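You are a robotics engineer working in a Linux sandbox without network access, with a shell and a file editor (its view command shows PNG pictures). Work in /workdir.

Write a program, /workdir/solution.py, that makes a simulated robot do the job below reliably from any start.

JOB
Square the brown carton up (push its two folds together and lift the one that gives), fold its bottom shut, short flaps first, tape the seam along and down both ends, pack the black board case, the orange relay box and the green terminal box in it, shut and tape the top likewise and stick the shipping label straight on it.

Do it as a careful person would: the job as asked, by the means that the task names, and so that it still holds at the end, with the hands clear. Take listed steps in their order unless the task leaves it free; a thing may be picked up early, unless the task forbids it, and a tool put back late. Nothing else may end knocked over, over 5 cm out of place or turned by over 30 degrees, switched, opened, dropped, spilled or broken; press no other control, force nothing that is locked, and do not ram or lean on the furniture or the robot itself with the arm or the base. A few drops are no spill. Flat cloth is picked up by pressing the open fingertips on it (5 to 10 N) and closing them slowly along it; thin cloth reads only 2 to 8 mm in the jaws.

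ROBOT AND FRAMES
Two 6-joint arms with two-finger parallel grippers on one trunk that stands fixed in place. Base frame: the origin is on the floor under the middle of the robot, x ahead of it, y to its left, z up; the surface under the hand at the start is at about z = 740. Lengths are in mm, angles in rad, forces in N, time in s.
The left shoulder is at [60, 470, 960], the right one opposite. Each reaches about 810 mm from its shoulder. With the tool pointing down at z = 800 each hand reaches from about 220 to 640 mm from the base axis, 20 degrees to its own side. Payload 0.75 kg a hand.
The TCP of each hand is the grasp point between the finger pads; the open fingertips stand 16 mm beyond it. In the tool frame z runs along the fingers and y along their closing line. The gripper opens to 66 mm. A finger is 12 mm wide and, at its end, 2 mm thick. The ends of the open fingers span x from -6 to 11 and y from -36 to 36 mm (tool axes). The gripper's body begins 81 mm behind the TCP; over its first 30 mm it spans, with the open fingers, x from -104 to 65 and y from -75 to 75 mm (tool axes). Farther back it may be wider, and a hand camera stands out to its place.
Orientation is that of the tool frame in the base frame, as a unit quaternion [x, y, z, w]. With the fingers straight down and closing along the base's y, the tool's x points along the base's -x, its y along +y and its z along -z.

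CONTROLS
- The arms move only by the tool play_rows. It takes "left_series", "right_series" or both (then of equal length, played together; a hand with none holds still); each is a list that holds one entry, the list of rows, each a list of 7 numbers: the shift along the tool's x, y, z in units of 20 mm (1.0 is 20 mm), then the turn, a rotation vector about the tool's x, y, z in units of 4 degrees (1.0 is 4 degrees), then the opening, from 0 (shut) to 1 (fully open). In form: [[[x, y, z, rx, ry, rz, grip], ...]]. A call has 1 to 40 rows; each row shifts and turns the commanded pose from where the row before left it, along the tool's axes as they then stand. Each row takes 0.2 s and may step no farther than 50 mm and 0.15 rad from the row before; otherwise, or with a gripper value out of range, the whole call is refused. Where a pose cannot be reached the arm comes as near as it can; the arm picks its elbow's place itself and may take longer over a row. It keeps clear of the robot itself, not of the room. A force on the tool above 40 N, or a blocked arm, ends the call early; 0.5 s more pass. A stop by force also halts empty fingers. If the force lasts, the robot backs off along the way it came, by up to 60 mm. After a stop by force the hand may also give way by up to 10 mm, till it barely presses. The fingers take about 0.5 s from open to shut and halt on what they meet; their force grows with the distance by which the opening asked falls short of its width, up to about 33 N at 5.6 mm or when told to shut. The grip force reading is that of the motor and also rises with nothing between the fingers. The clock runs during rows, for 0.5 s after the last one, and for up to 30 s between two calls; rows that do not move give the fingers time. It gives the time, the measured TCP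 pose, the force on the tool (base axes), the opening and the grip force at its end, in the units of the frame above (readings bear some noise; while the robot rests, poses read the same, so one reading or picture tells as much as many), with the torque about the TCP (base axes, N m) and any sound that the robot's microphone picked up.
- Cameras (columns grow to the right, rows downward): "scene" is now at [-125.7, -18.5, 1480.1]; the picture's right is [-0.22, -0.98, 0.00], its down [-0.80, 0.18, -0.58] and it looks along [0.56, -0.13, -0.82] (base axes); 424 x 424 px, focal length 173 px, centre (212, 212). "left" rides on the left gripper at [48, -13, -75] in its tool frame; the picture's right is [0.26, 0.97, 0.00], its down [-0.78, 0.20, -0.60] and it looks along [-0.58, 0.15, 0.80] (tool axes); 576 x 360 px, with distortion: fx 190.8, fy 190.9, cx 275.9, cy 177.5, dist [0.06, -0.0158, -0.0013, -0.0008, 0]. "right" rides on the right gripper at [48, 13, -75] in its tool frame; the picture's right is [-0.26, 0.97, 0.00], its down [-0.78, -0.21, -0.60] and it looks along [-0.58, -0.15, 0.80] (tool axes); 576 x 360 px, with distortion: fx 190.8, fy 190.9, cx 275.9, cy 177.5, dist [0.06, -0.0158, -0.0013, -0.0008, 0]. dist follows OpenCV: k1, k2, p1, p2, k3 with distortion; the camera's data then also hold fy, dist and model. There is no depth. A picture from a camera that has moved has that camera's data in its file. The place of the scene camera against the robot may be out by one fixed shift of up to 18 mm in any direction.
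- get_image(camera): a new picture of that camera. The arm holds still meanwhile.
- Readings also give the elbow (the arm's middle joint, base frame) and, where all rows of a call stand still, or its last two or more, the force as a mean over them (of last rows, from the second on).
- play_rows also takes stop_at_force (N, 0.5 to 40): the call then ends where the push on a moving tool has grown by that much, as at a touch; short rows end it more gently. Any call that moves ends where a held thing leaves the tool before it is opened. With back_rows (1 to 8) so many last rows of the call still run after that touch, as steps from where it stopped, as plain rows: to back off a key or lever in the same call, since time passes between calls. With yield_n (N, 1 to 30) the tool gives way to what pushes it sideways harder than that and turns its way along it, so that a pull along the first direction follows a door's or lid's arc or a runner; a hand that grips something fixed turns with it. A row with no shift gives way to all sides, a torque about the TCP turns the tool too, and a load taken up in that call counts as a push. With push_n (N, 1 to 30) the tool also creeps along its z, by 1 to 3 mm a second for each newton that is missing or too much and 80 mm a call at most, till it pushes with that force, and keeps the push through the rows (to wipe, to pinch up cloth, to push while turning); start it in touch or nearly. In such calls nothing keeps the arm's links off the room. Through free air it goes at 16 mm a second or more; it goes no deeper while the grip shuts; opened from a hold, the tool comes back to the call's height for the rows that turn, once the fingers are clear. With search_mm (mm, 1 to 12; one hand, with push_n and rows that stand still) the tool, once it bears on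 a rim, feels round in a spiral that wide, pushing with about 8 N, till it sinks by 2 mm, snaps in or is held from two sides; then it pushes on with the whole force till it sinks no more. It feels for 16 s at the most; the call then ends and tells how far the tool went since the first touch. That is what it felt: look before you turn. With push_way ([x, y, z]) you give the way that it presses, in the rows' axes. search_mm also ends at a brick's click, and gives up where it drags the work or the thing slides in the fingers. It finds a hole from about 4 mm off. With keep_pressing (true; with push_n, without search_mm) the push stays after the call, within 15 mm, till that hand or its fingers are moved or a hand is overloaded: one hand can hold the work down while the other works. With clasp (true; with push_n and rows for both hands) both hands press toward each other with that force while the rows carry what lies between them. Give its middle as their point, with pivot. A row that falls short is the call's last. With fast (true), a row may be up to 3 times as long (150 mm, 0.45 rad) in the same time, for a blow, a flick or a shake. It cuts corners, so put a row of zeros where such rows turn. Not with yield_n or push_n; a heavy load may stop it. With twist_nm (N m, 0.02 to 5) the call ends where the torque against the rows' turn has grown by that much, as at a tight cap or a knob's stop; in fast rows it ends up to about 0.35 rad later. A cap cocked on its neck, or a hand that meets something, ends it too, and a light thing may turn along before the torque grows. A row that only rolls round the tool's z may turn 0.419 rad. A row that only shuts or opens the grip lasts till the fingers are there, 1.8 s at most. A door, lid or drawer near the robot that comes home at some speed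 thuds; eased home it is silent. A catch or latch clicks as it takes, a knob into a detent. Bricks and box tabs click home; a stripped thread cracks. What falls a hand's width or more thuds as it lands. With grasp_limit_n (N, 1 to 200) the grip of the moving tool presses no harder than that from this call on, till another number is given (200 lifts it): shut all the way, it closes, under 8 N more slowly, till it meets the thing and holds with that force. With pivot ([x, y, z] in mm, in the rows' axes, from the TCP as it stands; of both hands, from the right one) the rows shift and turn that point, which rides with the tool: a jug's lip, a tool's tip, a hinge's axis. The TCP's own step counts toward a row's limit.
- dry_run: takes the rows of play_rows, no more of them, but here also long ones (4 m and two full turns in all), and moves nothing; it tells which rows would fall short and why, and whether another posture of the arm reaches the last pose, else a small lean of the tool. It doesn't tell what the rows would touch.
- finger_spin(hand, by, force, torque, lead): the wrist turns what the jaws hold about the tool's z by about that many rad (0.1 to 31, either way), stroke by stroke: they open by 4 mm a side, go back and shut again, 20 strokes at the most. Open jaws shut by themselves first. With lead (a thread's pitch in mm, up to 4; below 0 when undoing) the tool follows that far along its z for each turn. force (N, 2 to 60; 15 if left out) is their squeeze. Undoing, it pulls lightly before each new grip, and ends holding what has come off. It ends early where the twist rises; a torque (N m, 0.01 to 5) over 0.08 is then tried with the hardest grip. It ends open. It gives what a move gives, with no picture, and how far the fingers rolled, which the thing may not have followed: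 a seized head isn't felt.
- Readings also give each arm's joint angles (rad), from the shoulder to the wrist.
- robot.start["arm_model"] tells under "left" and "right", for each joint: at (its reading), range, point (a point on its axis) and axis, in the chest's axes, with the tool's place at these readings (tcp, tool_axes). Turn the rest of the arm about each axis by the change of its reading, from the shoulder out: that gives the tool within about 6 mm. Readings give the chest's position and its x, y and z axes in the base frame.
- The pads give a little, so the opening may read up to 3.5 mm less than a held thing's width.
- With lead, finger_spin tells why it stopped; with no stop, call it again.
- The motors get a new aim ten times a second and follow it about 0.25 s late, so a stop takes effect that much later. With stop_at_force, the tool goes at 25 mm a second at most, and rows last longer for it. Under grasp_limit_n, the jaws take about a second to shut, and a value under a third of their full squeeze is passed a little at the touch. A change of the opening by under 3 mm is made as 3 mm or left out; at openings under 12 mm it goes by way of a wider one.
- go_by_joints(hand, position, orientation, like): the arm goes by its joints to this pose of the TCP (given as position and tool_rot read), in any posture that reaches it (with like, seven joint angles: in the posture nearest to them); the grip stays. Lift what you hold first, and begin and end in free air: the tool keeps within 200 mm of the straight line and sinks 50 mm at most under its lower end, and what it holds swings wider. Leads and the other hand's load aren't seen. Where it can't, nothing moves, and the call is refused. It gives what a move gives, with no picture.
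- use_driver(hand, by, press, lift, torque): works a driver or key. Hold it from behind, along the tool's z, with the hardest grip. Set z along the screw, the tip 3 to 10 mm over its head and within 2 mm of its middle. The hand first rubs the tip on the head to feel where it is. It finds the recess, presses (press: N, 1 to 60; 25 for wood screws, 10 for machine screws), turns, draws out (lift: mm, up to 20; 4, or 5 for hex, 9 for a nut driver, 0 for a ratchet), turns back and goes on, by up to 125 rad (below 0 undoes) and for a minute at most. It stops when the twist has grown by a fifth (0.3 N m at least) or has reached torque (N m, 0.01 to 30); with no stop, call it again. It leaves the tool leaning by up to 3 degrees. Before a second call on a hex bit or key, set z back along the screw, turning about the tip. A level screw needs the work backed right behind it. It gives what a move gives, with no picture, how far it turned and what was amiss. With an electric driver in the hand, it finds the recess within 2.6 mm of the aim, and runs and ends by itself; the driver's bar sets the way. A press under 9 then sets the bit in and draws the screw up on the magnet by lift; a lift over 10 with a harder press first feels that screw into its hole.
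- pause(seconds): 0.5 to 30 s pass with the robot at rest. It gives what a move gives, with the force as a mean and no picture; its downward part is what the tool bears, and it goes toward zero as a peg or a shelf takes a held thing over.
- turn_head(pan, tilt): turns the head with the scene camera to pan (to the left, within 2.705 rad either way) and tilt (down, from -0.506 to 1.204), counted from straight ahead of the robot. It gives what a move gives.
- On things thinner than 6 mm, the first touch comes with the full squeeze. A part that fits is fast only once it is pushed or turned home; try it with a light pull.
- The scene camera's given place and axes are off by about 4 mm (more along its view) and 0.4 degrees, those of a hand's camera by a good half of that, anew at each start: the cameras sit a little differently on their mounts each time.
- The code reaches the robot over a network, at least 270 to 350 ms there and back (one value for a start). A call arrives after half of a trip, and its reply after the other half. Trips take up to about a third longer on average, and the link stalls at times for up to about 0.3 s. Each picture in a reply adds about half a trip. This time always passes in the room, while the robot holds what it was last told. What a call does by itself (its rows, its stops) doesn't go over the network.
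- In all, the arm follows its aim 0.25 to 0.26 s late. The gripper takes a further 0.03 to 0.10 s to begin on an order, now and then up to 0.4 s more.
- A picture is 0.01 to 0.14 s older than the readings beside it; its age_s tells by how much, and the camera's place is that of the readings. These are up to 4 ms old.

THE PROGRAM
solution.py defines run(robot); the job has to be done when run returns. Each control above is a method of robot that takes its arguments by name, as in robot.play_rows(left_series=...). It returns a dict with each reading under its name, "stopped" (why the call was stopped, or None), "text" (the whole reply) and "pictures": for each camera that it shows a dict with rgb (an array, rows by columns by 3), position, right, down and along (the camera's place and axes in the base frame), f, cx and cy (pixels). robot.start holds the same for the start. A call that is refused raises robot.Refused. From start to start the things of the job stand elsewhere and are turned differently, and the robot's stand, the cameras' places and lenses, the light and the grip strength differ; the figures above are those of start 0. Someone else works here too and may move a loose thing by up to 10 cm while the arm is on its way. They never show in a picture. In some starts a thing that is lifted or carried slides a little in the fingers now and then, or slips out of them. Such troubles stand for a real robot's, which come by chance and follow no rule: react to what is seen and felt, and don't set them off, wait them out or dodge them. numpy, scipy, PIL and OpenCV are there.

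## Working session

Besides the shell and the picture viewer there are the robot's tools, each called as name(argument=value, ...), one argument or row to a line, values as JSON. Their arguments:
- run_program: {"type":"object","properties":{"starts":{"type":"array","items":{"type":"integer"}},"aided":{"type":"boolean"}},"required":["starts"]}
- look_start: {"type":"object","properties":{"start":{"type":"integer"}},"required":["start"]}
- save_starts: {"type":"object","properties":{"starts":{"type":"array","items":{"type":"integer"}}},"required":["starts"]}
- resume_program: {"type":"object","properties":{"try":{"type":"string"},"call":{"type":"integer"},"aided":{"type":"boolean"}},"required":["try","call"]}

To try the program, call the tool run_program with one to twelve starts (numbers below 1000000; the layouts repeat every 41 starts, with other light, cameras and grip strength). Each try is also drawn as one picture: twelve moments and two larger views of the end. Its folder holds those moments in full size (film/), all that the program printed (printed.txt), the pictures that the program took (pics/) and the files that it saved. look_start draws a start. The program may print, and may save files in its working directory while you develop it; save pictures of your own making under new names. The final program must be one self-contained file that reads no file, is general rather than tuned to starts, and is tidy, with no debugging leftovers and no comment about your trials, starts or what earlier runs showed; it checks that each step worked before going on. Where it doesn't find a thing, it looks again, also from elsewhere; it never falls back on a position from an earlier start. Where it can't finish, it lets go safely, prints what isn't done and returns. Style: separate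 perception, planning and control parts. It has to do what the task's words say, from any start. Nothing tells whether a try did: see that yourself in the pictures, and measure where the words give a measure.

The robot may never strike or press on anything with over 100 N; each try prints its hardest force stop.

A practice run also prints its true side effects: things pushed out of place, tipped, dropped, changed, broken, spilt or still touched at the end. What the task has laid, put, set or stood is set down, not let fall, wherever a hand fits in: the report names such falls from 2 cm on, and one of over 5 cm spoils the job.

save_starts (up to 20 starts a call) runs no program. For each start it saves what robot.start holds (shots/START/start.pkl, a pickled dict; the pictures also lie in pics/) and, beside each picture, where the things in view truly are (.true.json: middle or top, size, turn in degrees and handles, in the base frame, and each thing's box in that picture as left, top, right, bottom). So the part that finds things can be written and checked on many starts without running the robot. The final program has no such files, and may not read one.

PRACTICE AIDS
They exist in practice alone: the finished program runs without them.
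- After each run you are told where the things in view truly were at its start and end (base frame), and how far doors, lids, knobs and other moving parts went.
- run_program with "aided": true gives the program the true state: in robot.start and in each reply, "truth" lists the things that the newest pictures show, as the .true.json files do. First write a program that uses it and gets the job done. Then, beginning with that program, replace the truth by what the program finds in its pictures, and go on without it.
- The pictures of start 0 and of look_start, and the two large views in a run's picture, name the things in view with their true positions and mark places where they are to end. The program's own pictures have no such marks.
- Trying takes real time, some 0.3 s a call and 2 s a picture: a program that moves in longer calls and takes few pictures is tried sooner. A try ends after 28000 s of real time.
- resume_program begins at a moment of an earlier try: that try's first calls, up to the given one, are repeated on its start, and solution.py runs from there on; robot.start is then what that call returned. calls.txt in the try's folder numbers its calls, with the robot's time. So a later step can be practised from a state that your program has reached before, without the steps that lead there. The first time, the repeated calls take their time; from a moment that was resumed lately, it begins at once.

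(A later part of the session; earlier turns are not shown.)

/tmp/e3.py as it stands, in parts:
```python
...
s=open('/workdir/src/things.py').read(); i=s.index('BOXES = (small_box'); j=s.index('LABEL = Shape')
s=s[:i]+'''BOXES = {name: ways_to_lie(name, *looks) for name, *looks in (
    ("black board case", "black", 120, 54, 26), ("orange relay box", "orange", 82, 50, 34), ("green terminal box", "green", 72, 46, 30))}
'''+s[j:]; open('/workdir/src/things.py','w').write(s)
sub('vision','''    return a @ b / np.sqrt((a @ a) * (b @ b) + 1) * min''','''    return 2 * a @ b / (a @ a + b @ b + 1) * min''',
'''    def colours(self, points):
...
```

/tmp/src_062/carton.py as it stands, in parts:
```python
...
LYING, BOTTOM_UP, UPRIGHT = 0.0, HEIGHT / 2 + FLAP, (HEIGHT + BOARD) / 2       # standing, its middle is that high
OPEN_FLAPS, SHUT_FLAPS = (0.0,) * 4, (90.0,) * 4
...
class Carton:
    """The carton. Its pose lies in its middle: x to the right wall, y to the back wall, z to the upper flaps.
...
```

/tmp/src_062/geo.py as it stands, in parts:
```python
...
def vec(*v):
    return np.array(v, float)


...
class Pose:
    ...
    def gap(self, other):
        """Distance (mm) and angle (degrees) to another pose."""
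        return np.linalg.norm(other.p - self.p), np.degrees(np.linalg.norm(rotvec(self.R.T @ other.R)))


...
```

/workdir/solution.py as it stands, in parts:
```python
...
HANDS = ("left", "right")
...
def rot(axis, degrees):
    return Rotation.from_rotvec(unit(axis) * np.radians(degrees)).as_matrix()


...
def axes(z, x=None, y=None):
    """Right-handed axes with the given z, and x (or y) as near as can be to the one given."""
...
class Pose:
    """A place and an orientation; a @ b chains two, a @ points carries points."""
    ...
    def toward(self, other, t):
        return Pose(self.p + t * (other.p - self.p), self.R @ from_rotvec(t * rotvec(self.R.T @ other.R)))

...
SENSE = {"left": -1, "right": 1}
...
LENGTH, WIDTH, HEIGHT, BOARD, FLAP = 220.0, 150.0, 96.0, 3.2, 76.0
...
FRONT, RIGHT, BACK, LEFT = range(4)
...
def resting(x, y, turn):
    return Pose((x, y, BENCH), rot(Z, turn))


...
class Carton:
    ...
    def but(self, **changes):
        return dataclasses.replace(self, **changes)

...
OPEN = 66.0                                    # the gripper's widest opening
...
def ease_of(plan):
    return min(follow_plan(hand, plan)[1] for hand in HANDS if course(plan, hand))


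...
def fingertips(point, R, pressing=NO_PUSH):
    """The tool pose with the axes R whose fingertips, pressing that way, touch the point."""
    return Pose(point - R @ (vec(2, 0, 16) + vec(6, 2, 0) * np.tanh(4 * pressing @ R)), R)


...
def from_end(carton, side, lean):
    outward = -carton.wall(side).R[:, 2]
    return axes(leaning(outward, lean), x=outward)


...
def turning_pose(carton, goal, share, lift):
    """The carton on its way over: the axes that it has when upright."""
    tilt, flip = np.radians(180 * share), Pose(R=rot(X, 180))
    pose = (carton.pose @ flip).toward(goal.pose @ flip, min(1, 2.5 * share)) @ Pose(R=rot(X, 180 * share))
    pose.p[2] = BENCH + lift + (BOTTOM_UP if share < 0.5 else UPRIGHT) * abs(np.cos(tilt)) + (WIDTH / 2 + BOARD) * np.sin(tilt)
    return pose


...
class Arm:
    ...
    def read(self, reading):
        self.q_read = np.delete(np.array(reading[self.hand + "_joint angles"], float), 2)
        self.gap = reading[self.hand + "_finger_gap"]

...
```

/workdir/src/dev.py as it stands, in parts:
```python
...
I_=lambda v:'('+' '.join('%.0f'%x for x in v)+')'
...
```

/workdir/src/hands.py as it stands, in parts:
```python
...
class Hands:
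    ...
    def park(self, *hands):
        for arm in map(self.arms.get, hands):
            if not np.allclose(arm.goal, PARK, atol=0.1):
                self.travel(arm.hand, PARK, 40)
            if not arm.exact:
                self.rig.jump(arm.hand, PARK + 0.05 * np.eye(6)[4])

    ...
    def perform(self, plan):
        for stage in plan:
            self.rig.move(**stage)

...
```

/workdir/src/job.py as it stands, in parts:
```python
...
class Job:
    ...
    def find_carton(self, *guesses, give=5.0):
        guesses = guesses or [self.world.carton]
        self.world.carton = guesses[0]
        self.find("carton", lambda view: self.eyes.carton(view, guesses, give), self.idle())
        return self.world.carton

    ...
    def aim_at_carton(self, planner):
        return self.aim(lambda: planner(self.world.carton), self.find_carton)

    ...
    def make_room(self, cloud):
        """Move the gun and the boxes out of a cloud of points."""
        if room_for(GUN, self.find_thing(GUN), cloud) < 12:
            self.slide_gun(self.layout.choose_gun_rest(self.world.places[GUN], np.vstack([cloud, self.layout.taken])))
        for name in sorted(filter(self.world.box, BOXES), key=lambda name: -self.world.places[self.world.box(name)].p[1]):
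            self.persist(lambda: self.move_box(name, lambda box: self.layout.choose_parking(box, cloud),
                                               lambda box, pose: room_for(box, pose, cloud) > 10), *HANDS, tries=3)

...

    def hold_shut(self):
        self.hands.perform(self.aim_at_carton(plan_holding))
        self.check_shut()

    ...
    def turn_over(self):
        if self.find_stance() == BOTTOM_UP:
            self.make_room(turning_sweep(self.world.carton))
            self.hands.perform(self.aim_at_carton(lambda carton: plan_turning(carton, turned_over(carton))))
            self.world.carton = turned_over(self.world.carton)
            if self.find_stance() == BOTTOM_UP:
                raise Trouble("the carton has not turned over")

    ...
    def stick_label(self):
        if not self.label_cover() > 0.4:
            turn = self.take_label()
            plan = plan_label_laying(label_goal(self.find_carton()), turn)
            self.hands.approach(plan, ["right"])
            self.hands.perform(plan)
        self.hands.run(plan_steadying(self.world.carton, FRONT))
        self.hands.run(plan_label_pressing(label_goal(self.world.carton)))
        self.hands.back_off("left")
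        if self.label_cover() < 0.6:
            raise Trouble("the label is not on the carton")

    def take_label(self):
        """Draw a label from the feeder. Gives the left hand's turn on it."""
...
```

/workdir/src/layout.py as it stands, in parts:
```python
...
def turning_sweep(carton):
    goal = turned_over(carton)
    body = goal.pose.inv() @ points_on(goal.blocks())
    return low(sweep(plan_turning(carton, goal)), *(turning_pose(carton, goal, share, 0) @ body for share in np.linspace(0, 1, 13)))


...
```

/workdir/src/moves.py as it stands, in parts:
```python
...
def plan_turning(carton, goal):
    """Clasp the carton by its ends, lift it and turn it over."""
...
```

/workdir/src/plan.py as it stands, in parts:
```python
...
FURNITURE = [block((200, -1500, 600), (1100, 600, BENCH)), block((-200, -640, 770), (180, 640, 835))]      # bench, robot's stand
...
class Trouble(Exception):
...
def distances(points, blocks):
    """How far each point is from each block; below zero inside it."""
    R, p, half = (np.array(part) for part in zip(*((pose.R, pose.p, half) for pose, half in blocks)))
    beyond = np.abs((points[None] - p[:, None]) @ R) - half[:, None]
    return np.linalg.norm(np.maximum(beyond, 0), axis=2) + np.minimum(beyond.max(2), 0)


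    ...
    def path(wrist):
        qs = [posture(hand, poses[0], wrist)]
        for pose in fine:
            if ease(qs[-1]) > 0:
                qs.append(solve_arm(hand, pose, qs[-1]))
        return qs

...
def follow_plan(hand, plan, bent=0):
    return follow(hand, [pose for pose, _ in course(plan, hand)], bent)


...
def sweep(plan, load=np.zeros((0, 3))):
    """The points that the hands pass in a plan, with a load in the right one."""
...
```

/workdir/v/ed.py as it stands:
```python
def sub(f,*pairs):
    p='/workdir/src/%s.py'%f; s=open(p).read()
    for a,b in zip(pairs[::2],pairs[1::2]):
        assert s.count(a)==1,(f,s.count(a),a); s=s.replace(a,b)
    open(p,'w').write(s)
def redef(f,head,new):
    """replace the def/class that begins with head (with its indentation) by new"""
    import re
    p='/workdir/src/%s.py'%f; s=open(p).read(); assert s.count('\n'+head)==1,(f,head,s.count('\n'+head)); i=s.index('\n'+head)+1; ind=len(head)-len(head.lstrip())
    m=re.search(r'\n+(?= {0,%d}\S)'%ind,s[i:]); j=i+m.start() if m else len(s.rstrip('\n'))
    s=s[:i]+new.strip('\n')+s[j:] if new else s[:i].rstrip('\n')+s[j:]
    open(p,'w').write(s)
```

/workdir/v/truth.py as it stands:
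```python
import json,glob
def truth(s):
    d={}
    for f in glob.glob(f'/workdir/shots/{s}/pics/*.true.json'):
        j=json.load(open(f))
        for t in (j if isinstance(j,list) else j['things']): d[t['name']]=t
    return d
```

```bash
cd /workdir && cat > /tmp/t.py <<'E'
import sys,re; sys.path.insert(0,'/workdir/v')
from lib import *
for p in (vec(349,-187,-72),vec(373,-179,-63),vec(378,-166,-66),vec(423,-170,-66)):
    C=Carton(p,BOTTOM_UP,90,SHUT_FLAPS); print(I_(p))
    for dx in (0,15):
      for dy in (-50,-30):
        o=''
        for dt in (0,-5,-10,-15,-20):
            pl=plan_turning(C,Carton(C.place+vec(dx,dy,dt),UPRIGHT,90)); o+=' | %3.0f %.2f %.2f'%(distances(sweep(pl),FURNITURE[1:]).min(),follow_plan('left',pl)[1],follow_plan('right',pl)[1])
        print('  ',dx,dy,o)
E
python3 /tmp/t.py; grep -h calibrate runs/06[68]_*/log.txt | cut -c1-150
```

```text
(349 -187 -72)
   0 -50  |  12 0.22 0.32 |  23 0.22 0.27 |  23 0.22 0.21 |  23 0.21 0.15 |  23 0.17 0.08
   0 -30  |  12 0.22 0.32 |  23 0.22 0.27 |  23 0.22 0.21 |  23 0.22 0.14 |  23 0.20 0.07
   15 -50  |  23 0.22 0.30 |  23 0.22 0.31 |  23 0.22 0.25 |  23 0.19 0.19 |  23 0.14 0.12
   15 -30  |  23 0.22 0.30 |  23 0.22 0.31 |  23 0.22 0.25 |  23 0.22 0.18 |  23 0.18 0.11
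(373 -179 -63)
   0 -50  |  -7 0.28 0.20 |  15 0.28 0.25 |  15 0.27 0.29 |  15 0.25 0.32 |  15 0.22 0.26
   0 -30  |  -7 0.31 0.20 |  15 0.31 0.25 |  15 0.30 0.30 |  15 0.28 0.32 |  15 0.25 0.26
   15 -50  |   3 0.27 0.16 |  15 0.26 0.22 |  15 0.25 0.27 |  15 0.23 0.31 |  15 0.20 0.30
   15 -30  |   3 0.30 0.17 |  15 0.29 0.22 |  15 0.28 0.27 |  15 0.26 0.31 |  15 0.23 0.30
(378 -166 -66)
   0 -50  |   9 0.29 0.22 |  29 0.29 0.27 |  29 0.27 0.31 |  29 0.25 0.30 |  29 0.21 0.23
   0 -30  |   9 0.30 0.22 |  29 0.30 0.27 |  29 0.30 0.32 |  29 0.27 0.30 |  29 0.24 0.23
   15 -50  |  24 0.28 0.19 |  29 0.27 0.24 |  29 0.25 0.29 |  29 0.23 0.33 |  29 0.19 0.27
   15 -30  |  24 0.30 0.19 |  29 0.30 0.25 |  29 0.28 0.29 |  29 0.26 0.33 |  29 0.22 0.27
(423 -170 -66)
   0 -50  |  53 0.22 0.11 |  65 0.22 0.18 |  65 0.21 0.23 |  65 0.18 0.28 |  65 0.13 0.30
   0 -30  |  53 0.22 0.12 |  65 0.22 0.18 |  65 0.22 0.24 |  65 0.21 0.29 |  65 0.17 0.30
   15 -50  |  65 0.22 0.07 |  65 0.22 0.14 |  65 0.19 0.20 |  65 0.15 0.26 |  65 0.10 0.30
   15 -30  |  65 0.22 0.08 |  65 0.22 0.15 |  65 0.22 0.21 |  65 0.19 0.26 |  65 0.14 0.30
*43 calibrate ly (450 -178 -90) a2 (0 0 0 0) (-8 0 2 12 10 -22) (8 1 -1 -12 -2 -3)(0 -2 9)  4s
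*41 calibrate ly (430 -129 -89) a2 (0 0 0 0) (-18 -6 10 23 9 46) (3 4 -8 21 -17 -11)(-4 0 16)  3s
*40 calibrate ly (432 -77 -76) a2 (0 0 0 0) (-17 2 1 42 -14 -15) (5 3 -4 -17 -9 -15)(10 4 3)  3s
*43 calibrate ly (463 -224 -75) a2 (0 0 0 0) (0 -0 1 -2 8 -9) (0 -1 4 3 -1 12)(0 8 -3)  3s
*43 calibrate ly (431 -186 -74) a2 (0 0 0 0) (19 -0 -3 -29 -27 19) (-19 2 -3 37 16 15)(1 7 -3)  4s
*40 calibrate ly (320 -105 -86) a2 (0 0 0 0) (-6 2 3 19 -16 -19) (-1 0 4 -8 -8 -8)(15 -1 8)  3s
*42 calibrate ly (500 -119 -99) a2 (0 0 0 0) (8 5 -4 -27 -4 9) (-8 -2 3 30 -17 6)(-2 -1 4)  3s
*41 calibrate ly (426 -153 -63) a2 (0 0 0 0) (8 2 -1 -17 -6 18) (12 4 -2 -33 6 4)(7 10 -0)  3s
*42 calibrate ly (402 -83 -76) a2 (0 0 0 0) (3 2 -2 -0 -11 -36) (-1 1 1 -7 -7 -0)(4 3 18)  3s
*43 calibrate ly (359 -137 -67) a2 (0 0 0 0) (-5 1 -3 16 7 -11) (-8 -4 7 23 -5 -33)(-6 7 -4)  3s
*43 calibrate ly (450 -178 -90) a2 (0 0 0 0) (-8 0 2 11 10 -22) (8 1 -1 -12 -2 -3)(-0 -2 9)  2s
*42 calibrate ly (419 -228 -88) a2 (0 0 0 0) (11 0 -3 -2 -26 -16) (-14 -1 1 13 10 50)(9 -1 10)  2s
*43 calibrate ly (463 -224 -75) a2 (0 0 0 0) (0 0 1 -2 8 -9) (1 -2 5 3 -1 13)(0 8 -3)  2s
*41 calibrate ly (456 -192 -89) a2 (0 0 0 0) (21 4 1 -54 -20 11) (2 4 -6 -6 10 -19)(6 4 3)  2s
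*42 calibrate ly (374 -262 13) a2 (0 0 0 0) (-1 -1 -1 36 -25 67) (-3 3 1 -32 15 16)(-0 2 7)  5s
*42 calibrate ly (424 -132 -90) a2 (0 0 0 0) (1 0 3 -16 11 -6) (11 -1 3 -16 -11 -16)(-0 1 7)  2s
*42 calibrate ly (386 -91 -71) a2 (0 0 0 0) (-11 0 -0 18 15 -13) (14 2 -1 -26 -11 -2)(1 12 -4)  2s
*42 calibrate ly (346 -225 -80) a2 (0 0 0 0) (-22 -5 -3 62 14 5) (11 5 -1 -40 -10 1)(15 -4 7)  2s
*41 calibrate ly (472 -52 -127) a2 (0 0 0 0) (5 -0 4 7 -23 -8) (-5 2 -0 -9 16 45)(-4 4 6)  2s
*41 calibrate ly (426 -154 -63) a2 (0 0 0 0) (8 1 -1 -17 -6 19) (11 3 -2 -33 5 4)(7 10 -0)  3s
*43 calibrate ly (464 -260 -84) a2 (0 0 0 0) (16 0 8 -44 -21 6) (-3 -0 -1 9 15 28)(-4 12 -7)  2s
*43 calibrate ly (359 -137 -67) a2 (0 0 0 0) (-5 1 -3 16 7 -11) (-8 -4 6 23 -5 -32)(-6 7 -4)  2s
```

```bash
cd /workdir && ./tr 68 | cut -c1-330; ./lg 68_0 225 300 2>/dev/null | grep -v "auto pic" | cut -c1-170 | awk 'NR>22'
```

```text
0 FAIL 860 s @5#263 the right arm cannot reach [ 384.  167. 1005.] [roll < make_stroke < lay_str]; @5#290,294,298 the right arm cannot reach all the way; @5#300 the right arm cannot reach all the way [approach < aim < aim_at < gr]; @5#318,322,326 the right arm cannot reach all the way; @5#328 the right arm cannot reach all the w
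1 OK 1757 s 
2 OK 1701 s 
3 OK 1843 s @6#347 it was out of reach [turn_over]; @11#542 the carton is not to be seen [find < find_carton < folded ]
5 FAIL 573 s @2#144 stopped in row 7 (right hand): the force on the tool [push_folds < square_up]; @2#172,209,253 the carton does not give [push_folds < square_up]
6 FAIL 520 s @4#156 the left hand is held up [shut]; @4#184 the carton is not to be seen [find < find_carton < find_fl]; @4#196 the right arm cannot reach [ 445.  -36. 1022.] [bring_carton < shut]; @4#201 the right arm cannot reach all the way [approach < aim < aim_at_cart]
8 FAIL 632 s @2#164,205,249,274 the carton does not give [push_folds < square_up]
9 OK 2195 s @2#136,163 the carton does not give [push_folds < square_up]; @8#538 stopped in row 5 (left hand): the held thing left th [approach < set_box_down < mo]
12 OK 1779 s @10#472 stopped in row 7 (left hand): the held thing left th [approach < set_box_down < mo]
13 OK 1767 s 
14 OK 1843 s 
17 OK 1726 s @2#124 the carton does not give [push_folds < square_up]
#241 L(391 -111 930) e(0 -4 -1)1 F(-2 4 22) R(487 -308 1125) e(-0 1 -2)2 F(10 4 -6) g21.8
#242 R(486 -308 1128) e(-1 1 0)0 F(3 2 -12) g21.8
!#243 L(391 -111 930) e(0 -4 -1)1 F(-2 3 23) R(490 -315 1117) e(3 -6 2)2 F(1 -2 10) g21.6 heard: rip
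!#244 L(391 -111 930) e(1 -4 -0)1 F(-4 7 20) R(488 -309 1105) e(-1 5 -4)2 F(1 0 5) g21.6 heard: rip
!#245 L(391 -111 930) e(1 -4 -0)1 F(-3 6 21) R(477 -284 1103) e(0 2 -3)3 F(2 -3 8) g21.6 heard: rip
!#246 L(391 -111 930) e(1 -3 -1)1 F(-2 4 21) R(466 -257 1105) e(2 -0 0)2 F(-1 -5 4) g21.8 heard: rip, rip
!#247 L(391 -111 930) e(1 -4 -0)1 F(-2 5 22) R(453 -227 1104) e(1 0 -1)2 F(-2 -7 5) g21.8 heard: rip
!#248 L(371 -61 985) e(-1 -2 1)0 heard: rip
#249 scene
*249 carton bu (414 -161 -67) a87 (90 90 90 90) err(0 2 0 0) a88 f0.97
#250 L(369 -59 984) e(-3 -1 0)1
#251 L(437 -61 959) e(-3 -1 0)0
#252 L(441 -60 957) e(1 -0 -1)0
#253 L(441 -60 931) e(1 -1 2)0
#254 L(441 -62 928) e(1 -2 -0)1 F(-12 10 22)
!#255 L(440 -63 928) e(-1 -3 -1)1 F(-3 2 22) R(443 -202 1106) e(4 -4 2)1 F(-1 -8 6) g21.6 heard: rip
#256 L(440 -64 929) e(-1 -4 -0)1 F(-7 7 23) R(434 -177 1109) e(8 -8 4)2 F(-0 -9 6) g21.6 |carton (339 -187 864) y-67 t89
!#257 L(438 -65 927) e(-3 -5 -2)1 F(-5 3 22) R(418 -143 1107) e(4 -3 -1)1 F(-0 -10 5) g21.6 |carton (286 -134 858) y-92 t88 heard: rip
#258 L(438 -65 928) e(-2 -6 -1)1 F(-3 0 22) R(332 49 1102) e(34 -77 96)31 F(-2 -11 -2) g21.6
#259 L(437 -65 928) e(-3 -5 -1)1 F(-2 0 23) R(298 129 1024) e(-1 3 18)3 F(-1 -14 3) g21.6
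#260 right
#261 scene
#262 left
*262 gun_grip (0 0 3)(1 7 -1) f0.84
#263 scene
*263 carton bu (361 -139 -93) a87 (90 90 90 90) err(-2 0 3 -2) a88 f0.09 s0.41 f0.94
! at move:1842 < perform:2019 < roll:2422 < make_stroke:2432 < lay_strips:2415 < tape:2394
! Trouble: the right arm cannot reach [ 384. 167. 1005.]
!#264 R(298 128 1102) e(-1 1 6)3 F(-0 6 -10) g21.6 heard: snap
#265 R(446 -519 1002) e(-76 74 87)41 F(-5 4 -1) g21.6
#266 R(522 -593 914) e(-1 -0 -0)2 F(-7 6 0) g21.6
#267 R(521 -593 872) e(-1 -1 -2)2 F(-7 6 0) g21.6
#268 R(442 -631 767) e(-1 -5 -2)1 g21.6
#269 R(444 -631 770) e(1 -5 1)1
#270 R(442 -643 837) e(1 -3 1)1
#271 R(439 -656 896) e(0 -4 1)1 |gun (496 -623 769) y-9 t0
#272 L(455 -9 958) e(-1 0 -1)0
#273 R(474 -513 1370) e(1 -2 -1)1
#274 J R(483 -512 1216) e(10 -1 -156)46
#275 R(324 -495 1267) e(-0 1 -0)0
#276 L(321 497 1268) e(-3 1 0)0
@5 tape its bottom (#276, 690 s, cpu 31)
#277 scene
*277 carton bu (362 -137 -92) a87 (49 88 49 88) f0.92 f0.70 f0.92
#278 L(320 497 1267) e(-4 0 -1)0
#279 L(360 -81 1017) e(-4 -1 1)0
#280 L(364 -81 1015) e(0 -0 -1)0
#281 scene
*281 carton bu (362 -137 -93) a88 (51 88 49 88) err(2 2 3 -1) a88 f0.93
#282 L(366 -80 1014) e(0 -0 -1)1
#283 L(365 -77 933) e(-1 2 -22)2 F(1 -3 4)
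#287 L(372 -79 928) e(6 0 -2)1 F(-5 8 23) |carton (291 -137 859) y-91 t88
#288 scene
*288 share scene lit card 1.0
#289 scene
*289 thing tape(496 -624 -9) s0.89 f0.87
#290 scene
*290 thing tape(496 -624 -10) s0.89 f0.87
! Trouble: the right arm cannot reach all the way
#291 R(286 -492 1314) e(-0 1 -0)0
#292 R(324 -496 1268) e(-0 1 1)0
#293 scene
*293 thing tape(496 -624 -10) s0.89 f0.88
#294 scene
*294 thing tape(496 -624 -10) s0.89 f0.87
! Trouble: the right arm cannot reach all the way
#295 R(286 -491 1313) e(-0 1 -0)1
#296 R(324 -495 1268) e(-0 2 1)0
#297 scene
*297 thing tape(496 -624 -10) s0.89 f0.86
#298 scene
*298 thing tape(496 -624 -10) s0.89 f0.88
! Trouble: the right arm cannot reach all the way
#299 R(286 -491 1313) e(-0 1 -0)0
#300 R(325 -495 1268) e(1 2 1)0
! at approach:2011 < aim:2164 < aim_at:2172 < grasp_gun:2253 < take_gun:2270 < persist:2079 < lay_strips:2405 < tape:2394
! Trouble: the right arm cannot reach all the way
```

```bash
cd /workdir && python3 - <<'E'
import sys; sys.path.insert(0,'/workdir/v')
from ed import *
redef('moves','def turning_pose(','''def clasped_pose(carton, goal, share, lift):
    """The carton on its way to a goal, which may be the other way up, with the axes that it has when upright."""
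    over = np.interp(share, (0, 1), (carton.stance == UPRIGHT, goal.stance == UPRIGHT))
    tilt, level = np.pi * over, resting(*carton.place).toward(resting(*goal.place), min(1, 2.5 * share))
    height = (BOTTOM_UP if over < 0.5 else UPRIGHT) * abs(np.cos(tilt)) + (WIDTH / 2 + BOARD) * np.sin(tilt)
    return level @ Pose((lift + height) * Z, rot(X, 180 * (1 + over)))
''')
redef('moves','def plan_turning(','''def plan_clasping(carton, goal):
    """Clasp the carton by its ends, lift it and set it down at the goal; on the way it is turned over if need be."""
    def stage(shares, lift, push=10, gap=0, **manner):
        for hand in HANDS:
            manner[hand] = []
            for pose in (clasped_pose(carton, goal, share, lift) for share in shares):
                hold = pose @ Pose(12 * Z, rot(X, 20 * (hand == "left")))
                inward, tilt = -SENSE[hand] * hold.R[:, 0], np.radians(28 / np.pi * np.arcsin(np.clip(pose.R[2, 2], -1, 1)))
                R = axes(np.cos(tilt) * inward - np.sin(tilt) * hold.R[:, 2], x=-hold.R[:, 2])
                manner[hand].append((fingertips(hold.p - (LENGTH / 2 + BOARD + gap) * inward, R, inward), OPEN, push * inward))
        return manner

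    return ([stage([0], 25, 0, 30), stage([0], 0, 0, 15, settle=1.5), stage([0], 0, 0, pace=6), stage([0], 0), stage([0], 15, pace=6)]
            + [stage(shares, 15, pace=10, turn=3) for shares in np.linspace(0.05, 1, 20).reshape(4, 5)]
            + [stage([1], 1, pace=4), stage([1], 1, 0), stage([1], 25, 0, 30, pace=8), stage([1], 90, 0, 40)])
''')
E
cp -r src /tmp/src_before_clasp; sed -i 's/plan_turning/plan_clasping/g; s/turning_pose/clasped_pose/g' src/layout.py src/job.py v/audit.py; sed -i 's/^TURNING_SHIFT = .*/TURNING_SHIFT = vec(5, -45, -8)/' src/layout.py
cat > /tmp/t.py <<'E'
import sys,re; sys.path.insert(0,'/workdir/v')
from lib import *
g={}
exec(open('/workdir/solution.py').read(),g)
p=vec(378,-166,-66); a=g['plan_turning'](g['Carton'](p,BOTTOM_UP,90),g['Carton'](p+vec(5,-45,-8),UPRIGHT,90)); b=plan_clasping(Carton(p,BOTTOM_UP,90),Carton(p+vec(5,-45,-8),UPRIGHT,90))
print(max(max(np.abs(x[0].p-y[0].p).max(),np.abs(x[0].R-y[0].R).max()) for s,t in zip(a,b) for h in HANDS for x,y in zip(s[h],t[h])))
W=vec(385,-170,-65)
for st in (BOTTOM_UP,UPRIGHT):
  for d in ((0,0),(-30,40),(40,40),(-30,-50),(40,-50),(0,90)):
    o=''
    for yaw in (-105,-92,-80,-65,-50,-40,-30):
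        C=Carton(vec(W[0]+d[0],W[1]+d[1],yaw),st,90); pl=plan_clasping(C,C.but(place=W)); o+=' | %4.0f %.2f'%(distances(sweep(pl),FURNITURE[1:]).min(),ease_of(pl))
    print(st,d,o)
E
python3 /tmp/t.py
```

```text
1.4284182725532446e-08
124.0 (0, 0)  |   34 -0.12 |   34 -0.03 |   34 -0.01 |   30 0.31 |   -8 0.17 |  -30 -0.10 |  -32 -1.00
124.0 (-30, 40)  |   34 -0.05 |   34 -0.01 |   34 0.03 |    4 0.31 |  -30 0.25 |  -32 0.07 |  -32 -1.00
124.0 (40, 40)  |   34 -0.09 |   34 -0.00 |   34 -0.05 |   34 0.21 |   18 -0.05 |   -9 -1.00 |  -30 -1.00
124.0 (-30, -50)  |   34 -0.01 |   34 -0.01 |   34 -0.00 |    4 0.31 |  -30 0.21 |  -32 0.04 |  -32 -1.00
124.0 (40, -50)  |   34 -0.07 |   34 -0.02 |   34 -0.01 |   34 0.27 |   18 -0.02 |   -9 -1.00 |  -30 -1.00
124.0 (0, 90)  |   34 -0.03 |   34 -0.01 |   34 -0.02 |   30 0.24 |   -8 0.12 |  -30 -1.00 |  -32 -1.00
49.6 (0, 0)  |   10 0.06 |   10 0.15 |   10 0.28 |   10 0.27 |  -29 0.06 |  -29 -0.27 |  -32 -1.00
49.6 (-30, 40)  |   10 0.06 |   10 0.06 |   10 0.26 |  -14 0.28 |  -32 0.14 |  -32 -0.02 |  -32 -1.00
49.6 (40, 40)  |   10 0.06 |   10 0.27 |   10 0.28 |   10 0.17 |  -19 -0.18 |  -29 -1.00 |  -29 -1.00
49.6 (-30, -50)  |   10 0.06 |   10 0.08 |   10 0.25 |  -14 0.28 |  -32 0.16 |  -32 0.02 |  -32 -1.00
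49.6 (40, -50)  |   10 -0.03 |   10 0.15 |   10 0.24 |   10 0.16 |  -19 -0.14 |  -29 -1.00 |  -29 -1.00
49.6 (0, 90)  |   10 0.06 |   10 0.16 |   10 0.28 |   10 0.25 |  -29 0.00 |  -29 -1.00 |  -32 -1.00
```

```bash
cd /workdir && cp /tmp/src_before_clasp/layout.py /tmp/src_before_clasp/job.py src/ && sed -i 's/plan_clasping/plan_turning/g; s/clasped_pose/turning_pose/g' v/audit.py && sed -i 's/^TURNING_SHIFT = .*/TURNING_SHIFT = vec(5, -45, -8)/' src/layout.py && python3 - <<'E'
import sys; sys.path.insert(0,'/workdir/v')
from ed import *
redef('moves','def clasped_pose(','''def turning_pose(carton, goal, share, lift):
    """The carton on its way over: the axes that it has when upright."""
    tilt, level = np.pi * share, resting(*carton.place).toward(resting(*goal.place), min(1, 2.5 * share))
    height = (BOTTOM_UP if share < 0.5 else UPRIGHT) * abs(np.cos(tilt)) + (WIDTH / 2 + BOARD) * np.sin(tilt)
    return level @ Pose((lift + height) * Z, rot(X, 180 * (1 + share)))
''')
redef('moves','def plan_clasping(','''def clasping(stage, carrying):
    """Both hands close in on the carton's ends, lift it, go through the stages that carry it, set it down and leave.

    stage makes a stage from shares of the way, the lift, the hands' push and their gap to the carton."""
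    return ([stage([0], 25, 0, 30), stage([0], 0, 0, 15, settle=1.5), stage([0], 0, 0, pace=6), stage([0], 0), stage([0], 15, pace=6)]
            + [stage(shares, 15, pace=10, turn=3) for shares in carrying]
            + [stage([1], 1, pace=4), stage([1], 1, 0), stage([1], 25, 0, 30, pace=8), stage([1], 90, 0, 40)])


def plan_turning(carton, goal):
    """Clasp the carton and turn it over."""
    def stage(shares, lift, push=10, gap=0, **manner):
        for hand in HANDS:
            manner[hand] = []
            for share in shares:
                hold = turning_pose(carton, goal, share, lift) @ Pose(12 * Z, rot(X, 20 * (hand == "left")))
                inward, tilt = -SENSE[hand] * hold.R[:, 0], np.radians(14 * (2 * share - 1))
                R = axes(np.cos(tilt) * inward - np.sin(tilt) * hold.R[:, 2], x=-hold.R[:, 2])
                manner[hand].append((fingertips(hold.p - (LENGTH / 2 + BOARD + gap) * inward, R, inward), OPEN, push * inward))
        return manner

    return clasping(stage, np.linspace(0.05, 1, 20).reshape(4, 5))


def plan_carrying(carton, goal, lean=45):
    """Clasp the shut carton from above and carry it to the goal."""
    def stage(shares, lift, push=10, gap=0, **manner):
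        for hand, side in zip(HANDS, (LEFT, RIGHT)):
            manner[hand] = []
            for held in (carton.but(place=carton.place + share * (goal.place - carton.place)) for share in shares):
                wall = held.wall(side)
                tool = fingertips(wall @ vec(0, 10 + lift, -BOARD / 2 - gap), from_end(held, side, lean), wall.R[:, 2])
                manner[hand].append((tool, OPEN, push * wall.R[:, 2]))
        return manner

    return clasping(stage, [np.linspace(0.2, 1, 5)])
''')
E
cat > /tmp/t.py <<'E'
import sys,re; sys.path.insert(0,'/workdir/v')
from lib import *
g={}
exec(open('/workdir/solution.py').read(),g)
p=vec(378,-166,-66); a=g['plan_turning'](g['Carton'](p,BOTTOM_UP,90),g['Carton'](p+vec(5,-45,-8),UPRIGHT,90)); b=plan_turning(Carton(p,BOTTOM_UP,90),Carton(p+vec(5,-45,-8),UPRIGHT,90))
print(max(max(np.abs(x[0].p-y[0].p).max(),np.abs(x[0].R-y[0].R).max()) for s,t in zip(a,b) for h in HANDS for x,y in zip(s[h],t[h])))
W=vec(385,-170,-65)
for lean in (30,42,55):
 for st in (BOTTOM_UP,UPRIGHT):
  for d in ((0,0),(-30,40),(40,40),(-30,-50),(40,-50)):
    o=''
    for yaw in (-105,-92,-80,-65,-50,-40,-30):
        C=Carton(vec(W[0]+d[0],W[1]+d[1],yaw),st,90); pl=plan_carrying(C,C.but(place=W),lean); o+=' | %5.2f %5.2f'%(follow_plan('left',pl)[1],follow_plan('right',pl)[1])
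    print(lean,int(st),'%10s'%(d,),o)
E
python3 /tmp/t.py
```

```text
1.1368683772161603e-13
30 124     (0, 0)  |  0.31  0.58 |  0.49  0.71 |  0.54  0.71 |  0.51  0.71 |  0.54  0.63 |  0.54  0.50 |  0.45  0.32
30 124  (-30, 40)  |  0.53  0.48 |  0.54  0.67 |  0.51  0.71 |  0.41  0.71 |  0.48  0.69 |  0.54  0.56 |  0.54  0.40
30 124   (40, 40)  |  0.31  0.57 |  0.50  0.71 |  0.54  0.71 |  0.49  0.66 |  0.51  0.45 |  0.54  0.17 |  0.54 -1.00
30 124 (-30, -50)  |  0.14  0.51 |  0.39  0.71 |  0.48  0.71 |  0.52  0.71 |  0.46  0.71 |  0.37  0.60 |  0.20  0.47
30 124  (40, -50)  | -1.00  0.69 | -1.00  0.71 |  0.31  0.71 |  0.39  0.71 |  0.35  0.52 |  0.26  0.35 | -1.00 -1.00
30 49     (0, 0)  |  0.23  0.40 |  0.35  0.58 |  0.35  0.67 |  0.33  0.66 |  0.35  0.51 |  0.35  0.40 |  0.34  0.25
30 49  (-30, 40)  |  0.35  0.31 |  0.35  0.49 |  0.34  0.66 |  0.21  0.67 |  0.31  0.56 |  0.35  0.45 |  0.35  0.32
30 49   (40, 40)  |  0.23  0.41 |  0.35  0.60 |  0.35  0.67 |  0.31  0.54 |  0.33  0.35 |  0.35  0.16 |  0.35 -1.00
30 49 (-30, -50)  |  0.11  0.44 |  0.30  0.60 |  0.35  0.67 |  0.35  0.67 |  0.35  0.61 |  0.28  0.52 |  0.14  0.43
30 49  (40, -50)  | -1.00  0.51 |  0.06  0.67 |  0.22  0.67 |  0.29  0.58 |  0.26  0.41 |  0.18  0.28 | -0.01  0.07
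42 124     (0, 0)  |  0.19  0.59 |  0.19  0.63 |  0.19  0.63 |  0.15  0.63 |  0.19  0.54 |  0.19  0.36 |  0.19  0.02
42 124  (-30, 40)  |  0.19  0.48 |  0.19  0.63 |  0.19  0.63 |  0.06  0.63 |  0.19  0.60 |  0.19  0.46 |  0.19  0.25
42 124   (40, 40)  |  0.19  0.58 |  0.19  0.63 |  0.19  0.63 |  0.16  0.60 |  0.19  0.35 |  0.19 -1.00 |  0.19 -1.00
42 124 (-30, -50)  |  0.19  0.45 |  0.19  0.63 |  0.19  0.63 |  0.19  0.63 |  0.19  0.58 |  0.19  0.43 |  0.19  0.27
42 124  (40, -50)  | -1.00  0.63 |  0.19  0.63 |  0.19  0.63 |  0.19  0.63 |  0.19  0.39 |  0.19  0.14 |  0.19 -1.00
42 49     (0, 0)  |  0.00  0.54 |  0.00  0.59 |  0.00  0.59 | -0.02  0.58 |  0.00  0.41 |  0.00  0.27 |  0.00  0.05
42 49  (-30, 40)  |  0.00  0.46 |  0.00  0.59 |  0.00  0.59 | -0.07  0.59 |  0.00  0.46 |  0.00  0.34 |  0.00  0.17
42 49   (40, 40)  |  0.00  0.51 |  0.00  0.59 |  0.00  0.59 |  0.00  0.46 |  0.00  0.24 |  0.00 -1.00 |  0.00 -1.00
42 49 (-30, -50)  |  0.00  0.43 |  0.00  0.54 |  0.00  0.59 |  0.00  0.59 |  0.00  0.51 |  0.00  0.40 |  0.00  0.29
42 49  (40, -50)  | -1.00  0.59 |  0.00  0.59 |  0.00  0.59 |  0.00  0.49 |  0.00  0.30 |  0.00  0.10 |  0.00 -1.00
55 124     (0, 0)  | -0.02  0.53 | -0.02  0.53 | -0.02  0.53 | -0.02  0.53 | -0.03  0.40 | -0.00  0.19 | -0.02 -1.00
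55 124  (-30, 40)  | -0.02  0.39 | -0.02  0.53 | -0.02  0.53 | -0.00  0.53 | -0.01  0.50 | -0.02  0.32 | -0.02  0.02
55 124   (40, 40)  | -0.02  0.53 | -0.02  0.53 | -0.02  0.53 | -0.00  0.51 | -0.00  0.22 | -0.01 -1.00 | -0.02 -1.00
55 124 (-30, -50)  | -0.02  0.43 | -0.02  0.53 | -0.02  0.53 | -0.04  0.53 | -0.03  0.42 | -0.02  0.26 | -0.02  0.07
55 124  (40, -50)  | -0.02  0.53 | -0.02  0.53 | -0.02  0.53 | -0.02  0.52 | -0.01  0.23 | -0.02 -1.00 | -0.02 -1.00
55 49     (0, 0)  |  0.04  0.21 |  0.04  0.40 |  0.04  0.48 |  0.05  0.47 |  0.05  0.28 |  0.05  0.11 |  0.05 -1.00
55 49  (-30, 40)  |  0.04  0.29 |  0.04  0.33 |  0.04  0.48 |  0.05  0.48 |  0.05  0.35 |  0.05  0.20 |  0.05 -0.06
55 49   (40, 40)  |  0.04  0.34 |  0.04  0.48 |  0.04  0.48 |  0.04  0.36 |  0.05  0.10 |  0.05 -1.00 |  0.05 -1.00
55 49 (-30, -50)  |  0.04  0.29 |  0.04  0.31 |  0.04  0.42 |  0.05  0.48 |  0.05  0.38 |  0.05  0.26 |  0.05  0.11
55 49  (40, -50)  | -0.03  0.34 |  0.04  0.48 |  0.04  0.48 | -0.00  0.37 |  0.05  0.15 |  0.05 -1.00 |  0.05 -1.00
```

```bash
cd /workdir && python3 - <<'E'
import sys; sys.path.insert(0,'/workdir/v')
from ed import *
sub('moves','def plan_carrying(carton, goal, lean=45):','def plan_carrying(carton, goal):','from_end(held, side, lean)','from_end(held, side, 30)')
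sub('job','''    def hold_shut(self):
''','''    def carry_back(self):
        """Carry the shut carton back to the place for the work if it has been pushed away."""
        def home(carton):
            return carton.but(place=self.layout.work)

        if (vec(*self.world.carton.pose.gap(home(self.world.carton).pose)) > (30, 8)).any():
            self.hands.park(*HANDS)
            self.hands.perform(self.aim_at_carton(lambda carton: plan_carrying(carton, home(carton))))
            self.hands.park(*HANDS)
            self.find_carton(home(self.world.carton), self.world.carton)

    def hold_shut(self):
        self.carry_back()
''','''            self.make_room(turning_sweep(self.world.carton))
''','''            self.carry_back()
            self.make_room(turning_sweep(self.world.carton))
''','''            turn = self.take_label()
''','''            self.carry_back()
            turn = self.take_label()
''')
E
./mk 68_0 5 276 stop=7; grep -n "^@" runs/068_start0/log.txt | head
```

```text
resume 068_start0 call 276
06:42:18 2753 lines
1:@0 find the carton and learn the arms (#0, 0 s, cpu 0)
47:@1 find the other things (#43, 129 s, cpu 6)
63:@2 square the carton up (#50, 129 s, cpu 13)
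168:@3 stand it bottom up (#135, 343 s, cpu 24)
184:@4 fold its bottom shut (#147, 373 s, cpu 25)
244:@5 tape its bottom (#197, 478 s, cpu 26)
339:@5 tape its bottom (#276, 690 s, cpu 31)
380:@5 tape its bottom (#304, 747 s, cpu 40)
421:@5 tape its bottom (#332, 804 s, cpu 50)
462:@end (#359, 860 s, cpu 59)
```

resume_program(
  try="068_start0",
  call=276,
  aided=true,
)

```text
start 0: the program ran to its end; ended at 1282 s after 203 calls; force stops 0; side effects: sp carton is still touched; picture: runs/070_start0/film.png
truly, at the start (base frame, mm): brown carton middle [450.0, -179.0, 742.0], turned -90.0 degrees; black board case middle [496.0, 172.0, 753.0], turned -68.0 degrees; brown carton inside top [408.0, -179.0, 818.0], turned -90.0 degrees; orange relay box middle [396.0, 31.0, 757.0], turned 24.0 degrees; green terminal box middle [489.0, 36.0, 755.0], turned -88.0 degrees; shipping label middle [648.0, 83.0, 815.0], turned -78.0 degrees; brown carton back bottom flap middle [364.0, -329.0, 751.0], turned to 0.0 degrees (shut 90.0, open 0.0); brown carton back wall middle [450.0, -329.0, 751.0], turned to 178.0 degrees (shut 90.0, open 0.0); brown carton front bottom flap middle [364.0, -179.0, 742.0], turned to 0.0 degrees (shut 90.0, open 0.0); brown carton left bottom flap middle [367.0, -144.0, 748.0], turned to 0.0 degrees (shut 90.0, open 0.0); brown carton left wall middle [450.0, -144.0, 748.0], turned to 2.0 degrees (shut 90.0, open 0.0); brown carton back top flap middle [537.0, -329.0, 751.0], turned to 0.0 degrees (shut 90.0, open 0.0); brown carton front top flap middle [536.0, -179.0, 742.0], turned to 0.0 degrees (shut 90.0, open 0.0); brown carton left top flap middle [532.0, -144.0, 748.0], turned to 0.0 degrees (shut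 90.0, open 0.0); label feeder middle [674.0, 88.0, 777.0], turned -78.0 degrees
truly, at the end (base frame, mm): black board case middle [496.0, 172.0, 753.0], turned -68.0 degrees; brown carton inside top [277.0, -201.0, 892.0], turned -67.0 degrees; orange relay box middle [401.0, 111.0, 757.0], turned -60.0 degrees; green terminal box middle [489.0, 36.0, 755.0], turned -88.0 degrees; shipping label middle [648.0, 83.0, 815.0], turned -78.0 degrees
truly, parts that move: brown carton back bottom flap turns from 90 (shut) to 0 (open) degrees: 0 at the start, -3.2 to 90.3 on the way, 88 at the end; brown carton back wall turns from 90 (shut) to 0 (open) degrees: 178 at the start, 45 to 178 on the way, 92.5 at the end; brown carton front bottom flap turns from 90 (shut) to 0 (open) degrees: 0 at the start, -1.3 to 90.3 on the way, 89.1 at the end; brown carton left bottom flap turns from 90 (shut) to 0 (open) degrees: 0 at the start, 0 to 98.1 on the way, 89.7 at the end; brown carton left wall turns from 90 (shut) to 0 (open) degrees: 2 at the start, 2 to 135.1 on the way, 87.5 at the end; brown carton back top flap turns from 90 (shut) to 0 (open) degrees: 0 at the start, -2.5 to 6.7 on the way, -0.3 at the end; brown carton front top flap turns from 90 (shut) to 0 (open) degrees: 0 at the start, -4.6 to 5.6 on the way, -0.3 at the end; brown carton left top flap turns from 90 (shut) to 0 (open) degrees: 0 at the start, 0 to 2.6 on the way, 0.9 at the end
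```

```bash
cd /workdir; ./lg 70_0 276 2>/dev/null | grep -v "auto pic" | cut -c1-170 | awk '/^[@!*]/ && !/heard/ || NR<32' | head -120
```

```text
07:18:28
== 070_start0
#276 L(321 497 1268) e(-3 1 0)0
@5 tape its bottom (#276, 690 s, cpu 7)
#277 scene
*277 carton bu (361 -138 -92) a87 (49 88 49 88) f0.92 f0.70 f0.92
#278 L(320 497 1266) e(-4 0 -2)0
#279 L(366 16 912) e(-4 -1 1)0
#280 R(323 -496 1270) e(-1 1 2)0
#281 R(355 -293 912) e(1 -2 1)0
#282 L(367 18 910) e(-2 1 -0)0 R(354 -292 909) e(-0 0 -2)0
#283 L(371 18 910) e(2 1 -1)1 R(352 -292 911) e(-1 -0 0)1
#284 L(369 17 913) e(-0 -0 2)0
#285 scene
*285 carton bu (362 -138 -92) a87 (51 88 49 88) err(2 1 3 -0) a88 f0.92
#286 L(369 16 914) e(-0 -0 3)0 R(353 -291 913) e(-2 1 2)1
#287 L(368 2 887) e(-0 1 1)0 R(356 -277 887) e(0 0 2)0
#288 R(354 -276 885) e(-2 1 -0)0
#289 R(357 -277 886) e(1 -0 0)0
#290 L(366 -12 886) e(-0 1 1)0 R(357 -262 885) e(0 -0 -0)0
#291 L(366 -14 887) e(-1 -1 1)0 F(0 10 2) R(359 -262 886) e(1 0 0)0 F(-2 -10 2)
#292 L(364 -14 900) e(-2 -1 -1)1 F(0 8 -6) R(356 -261 899) e(-1 1 -1)0 F(0 -8 -8)
#293 L(369 -58 900) e(-4 -1 -1)2 F(-12 23 -1) R(474 -279 900) e(-3 5 -1)3 F(-6 -9 -0) |carton (283 -231 860) y-64 t88 BT=1
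#294 L(369 -59 889) e(-4 -3 2)2 F(-3 6 5) R(475 -279 886) e(-2 4 -1)3 F(5 -8 5) |carton (281 -235 860) y-63 t88
#295 L(371 -59 888) e(-2 -2 1)1 R(477 -284 885) e(0 -0 -2)1
#296 L(362 -30 913) e(-0 -1 2)0 R(488 -311 912) e(-0 0 1)0 |carton (274 -234 855) y-64 t85
#297 L(357 -20 977) e(-1 -0 1)0 R(491 -321 975) e(-1 -1 -1)0
#298 L(321 496 1267) e(-3 -0 -1)0
#299 R(324 -497 1267) e(0 -0 -0)0
#300 scene
*300 carton bu (347 -202 -65) a86 (51 88 49 88) f0.09 f0.08 s0.48 f0.71 s0.48 f0.72
*305 carton bu (351 -202 -65) a87 (51 88 49 88) err(7 1 2 -1) a88 f0.80
*312 share scene lit card 1.0
*313 thing tape(496 -624 -10) s0.89 f0.88
*314 thing tape(496 -624 -10) s0.88 f0.88
*319 closely tape(494 -621 -9) err(-2 2 0) f0.77
*326 carton bu (352 -205 -63) a87 (90 90 90 90) err(2 3 3 -0) a88 f0.95
*330 gun_grip (4 0 -0)(-1 1 0) f0.56
*331 carton bu (352 -205 -63) a86 (90 90 90 90) err(2 3 3 -0) a88 f0.93
*342 gun_grip (1 -0 1)(-2 1 0) f0.72
*343 carton bu (351 -206 -62) a86 (90 90 90 90) err(2 3 3 -0) a88 f0.83
*353 gun_grip (4 -0 1)(-1 -4 -2) f0.70
*354 carton bu (351 -207 -62) a86 (90 90 90 90) err(2 2 3 -0) a88 f0.93
*365 carton bu (352 -201 -65) a86 (90 90 90 90) err(8 1 3 -0) a88 f0.81
*380 gun_grip (2 1 2)(0 1 -0) f0.76
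*381 carton bu (350 -199 -64) a86 (90 90 90 90) err(-2 2 2 2) a88 f1.00
*395 carton bu (350 -199 -64) a86 (90 90 90 90) err(54 6 9 3) a88 NO f0.37 s0.45 f0.38
*400 carton bu (350 -199 -64) a86 (90 90 90 90) NO f0.37 s0.45 f0.36
*404 carton bu (350 -199 -64) a86 (90 90 90 90) NO f0.25 s0.42 f0.05
*407 carton bu (350 -199 -64) a86 (90 90 90 90) NO f0.23 s0.01 f0.00
*410 carton bu (350 -199 -64) a86 (90 90 90 90) NO f0.45 s0.05 f0.40
*414 carton bu (350 -199 -64) a86 (90 90 90 90) NO f0.18 s0.36 f0.08
*417 carton bu (350 -199 -64) a86 (90 90 90 90) NO f0.37 s-0.00 f0.00
*420 carton bu (350 -199 -64) a86 (90 90 90 90) NO f0.00 s-0.00 f0.00
! at find:2142 < find_carton:2174 < tape_cover:2485 < tape:2436
! Trouble: the carton is not to be seen
@5 tape its bottom (#425, 1074 s, cpu 26)
*426 carton bu (350 -199 -64) a86 (48 88 48 88) NO f0.34 f0.38 f0.34 s0.44 f0.46 s0.31 f0.37 s0.44 f0.46 3s
*427 carton bu (350 -199 -64) a86 (48 88 48 88) NO f0.35 f0.37 f0.35 s0.43 f0.45 s0.31 f0.37 s0.43 f0.45 3s
*431 carton bu (350 -199 -64) a86 (48 88 48 88) NO f0.27 f0.38 f0.27 s0.25 f0.10 s0.23 f0.05 s0.25 f0.10 3s
*434 carton bu (350 -199 -64) a86 (48 88 48 88) NO f0.37 f0.37 f0.37 s0.00 f0.00 s0.00 f0.00 s0.00 f0.00 7s
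*437 carton bu (350 -199 -64) a86 (48 88 48 88) NO f0.43 f0.43 f0.43 s0.04 f0.00 s0.04 f0.00 s0.04 f0.00 7s
*441 carton bu (350 -199 -64) a86 (48 88 48 88) NO f0.18 f0.20 f0.18 s0.46 f0.15 s0.33 f0.22 s0.46 f0.15 3s
*444 carton bu (350 -199 -64) a86 (48 88 48 88) NO f0.38 f0.41 f0.38 s0.15 f0.02 s0.13 f0.07 s0.15 f0.02 4s
*447 carton bu (350 -199 -64) a86 (48 88 48 88) NO f0.00 f0.00 f0.00 s-0.00 f0.00 s-0.00 f0.00 s-0.00 f0.00 9s
! at find:2142 < find_carton:2174 < find_flaps:2184 < lay_strips:2444 < tape:2435
! Trouble: the carton is not to be seen
@5 tape its bottom (#452, 1178 s, cpu 67)
*453 carton bu (350 -199 -64) a86 (48 88 48 88) NO f0.36 f0.40 f0.36 s0.43 f0.45 s0.31 f0.36 s0.43 f0.45 3s
*454 carton bu (350 -199 -64) a86 (48 88 48 88) NO f0.33 f0.37 f0.33 s0.44 f0.45 s0.31 f0.35 s0.44 f0.45 3s
*458 carton bu (350 -199 -64) a86 (48 88 48 88) NO f0.27 f0.38 f0.27 s0.26 f0.07 s0.23 f0.04 s0.26 f0.07 3s
*461 carton bu (350 -199 -64) a86 (48 88 48 88) NO f0.37 f0.37 f0.37 s0.00 f0.00 s0.00 f0.00 s0.00 f0.00 7s
*464 carton bu (350 -199 -64) a86 (48 88 48 88) NO f0.42 f0.42 f0.42 s0.03 f0.08 s0.04 f0.27 s0.03 f0.08 7s
*468 carton bu (350 -199 -64) a86 (48 88 48 88) NO f0.17 f0.20 f0.17 s0.46 f0.17 s0.29 f0.21 s0.46 f0.17 3s
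*471 carton bu (350 -199 -64) a86 (48 88 48 88) NO f0.42 f0.42 f0.42 s0.22 f0.05 s0.12 f0.07 s0.22 f0.05 3s
*474 carton bu (350 -199 -64) a86 (48 88 48 88) NO f0.00 f0.00 f0.00 s-0.00 f0.00 s-0.00 f0.00 s-0.00 f0.00 8s
! at find:2142 < find_carton:2174 < find_flaps:2184 < lay_strips:2444 < tape:2435
! Trouble: the carton is not to be seen
! Not done: tape its bottom; turn it over; open it wide; pack the black board case; pack the orange relay box; pack the green terminal box; fold its top shut; tape its to
@end (#479, 1282 s, cpu 107)
```

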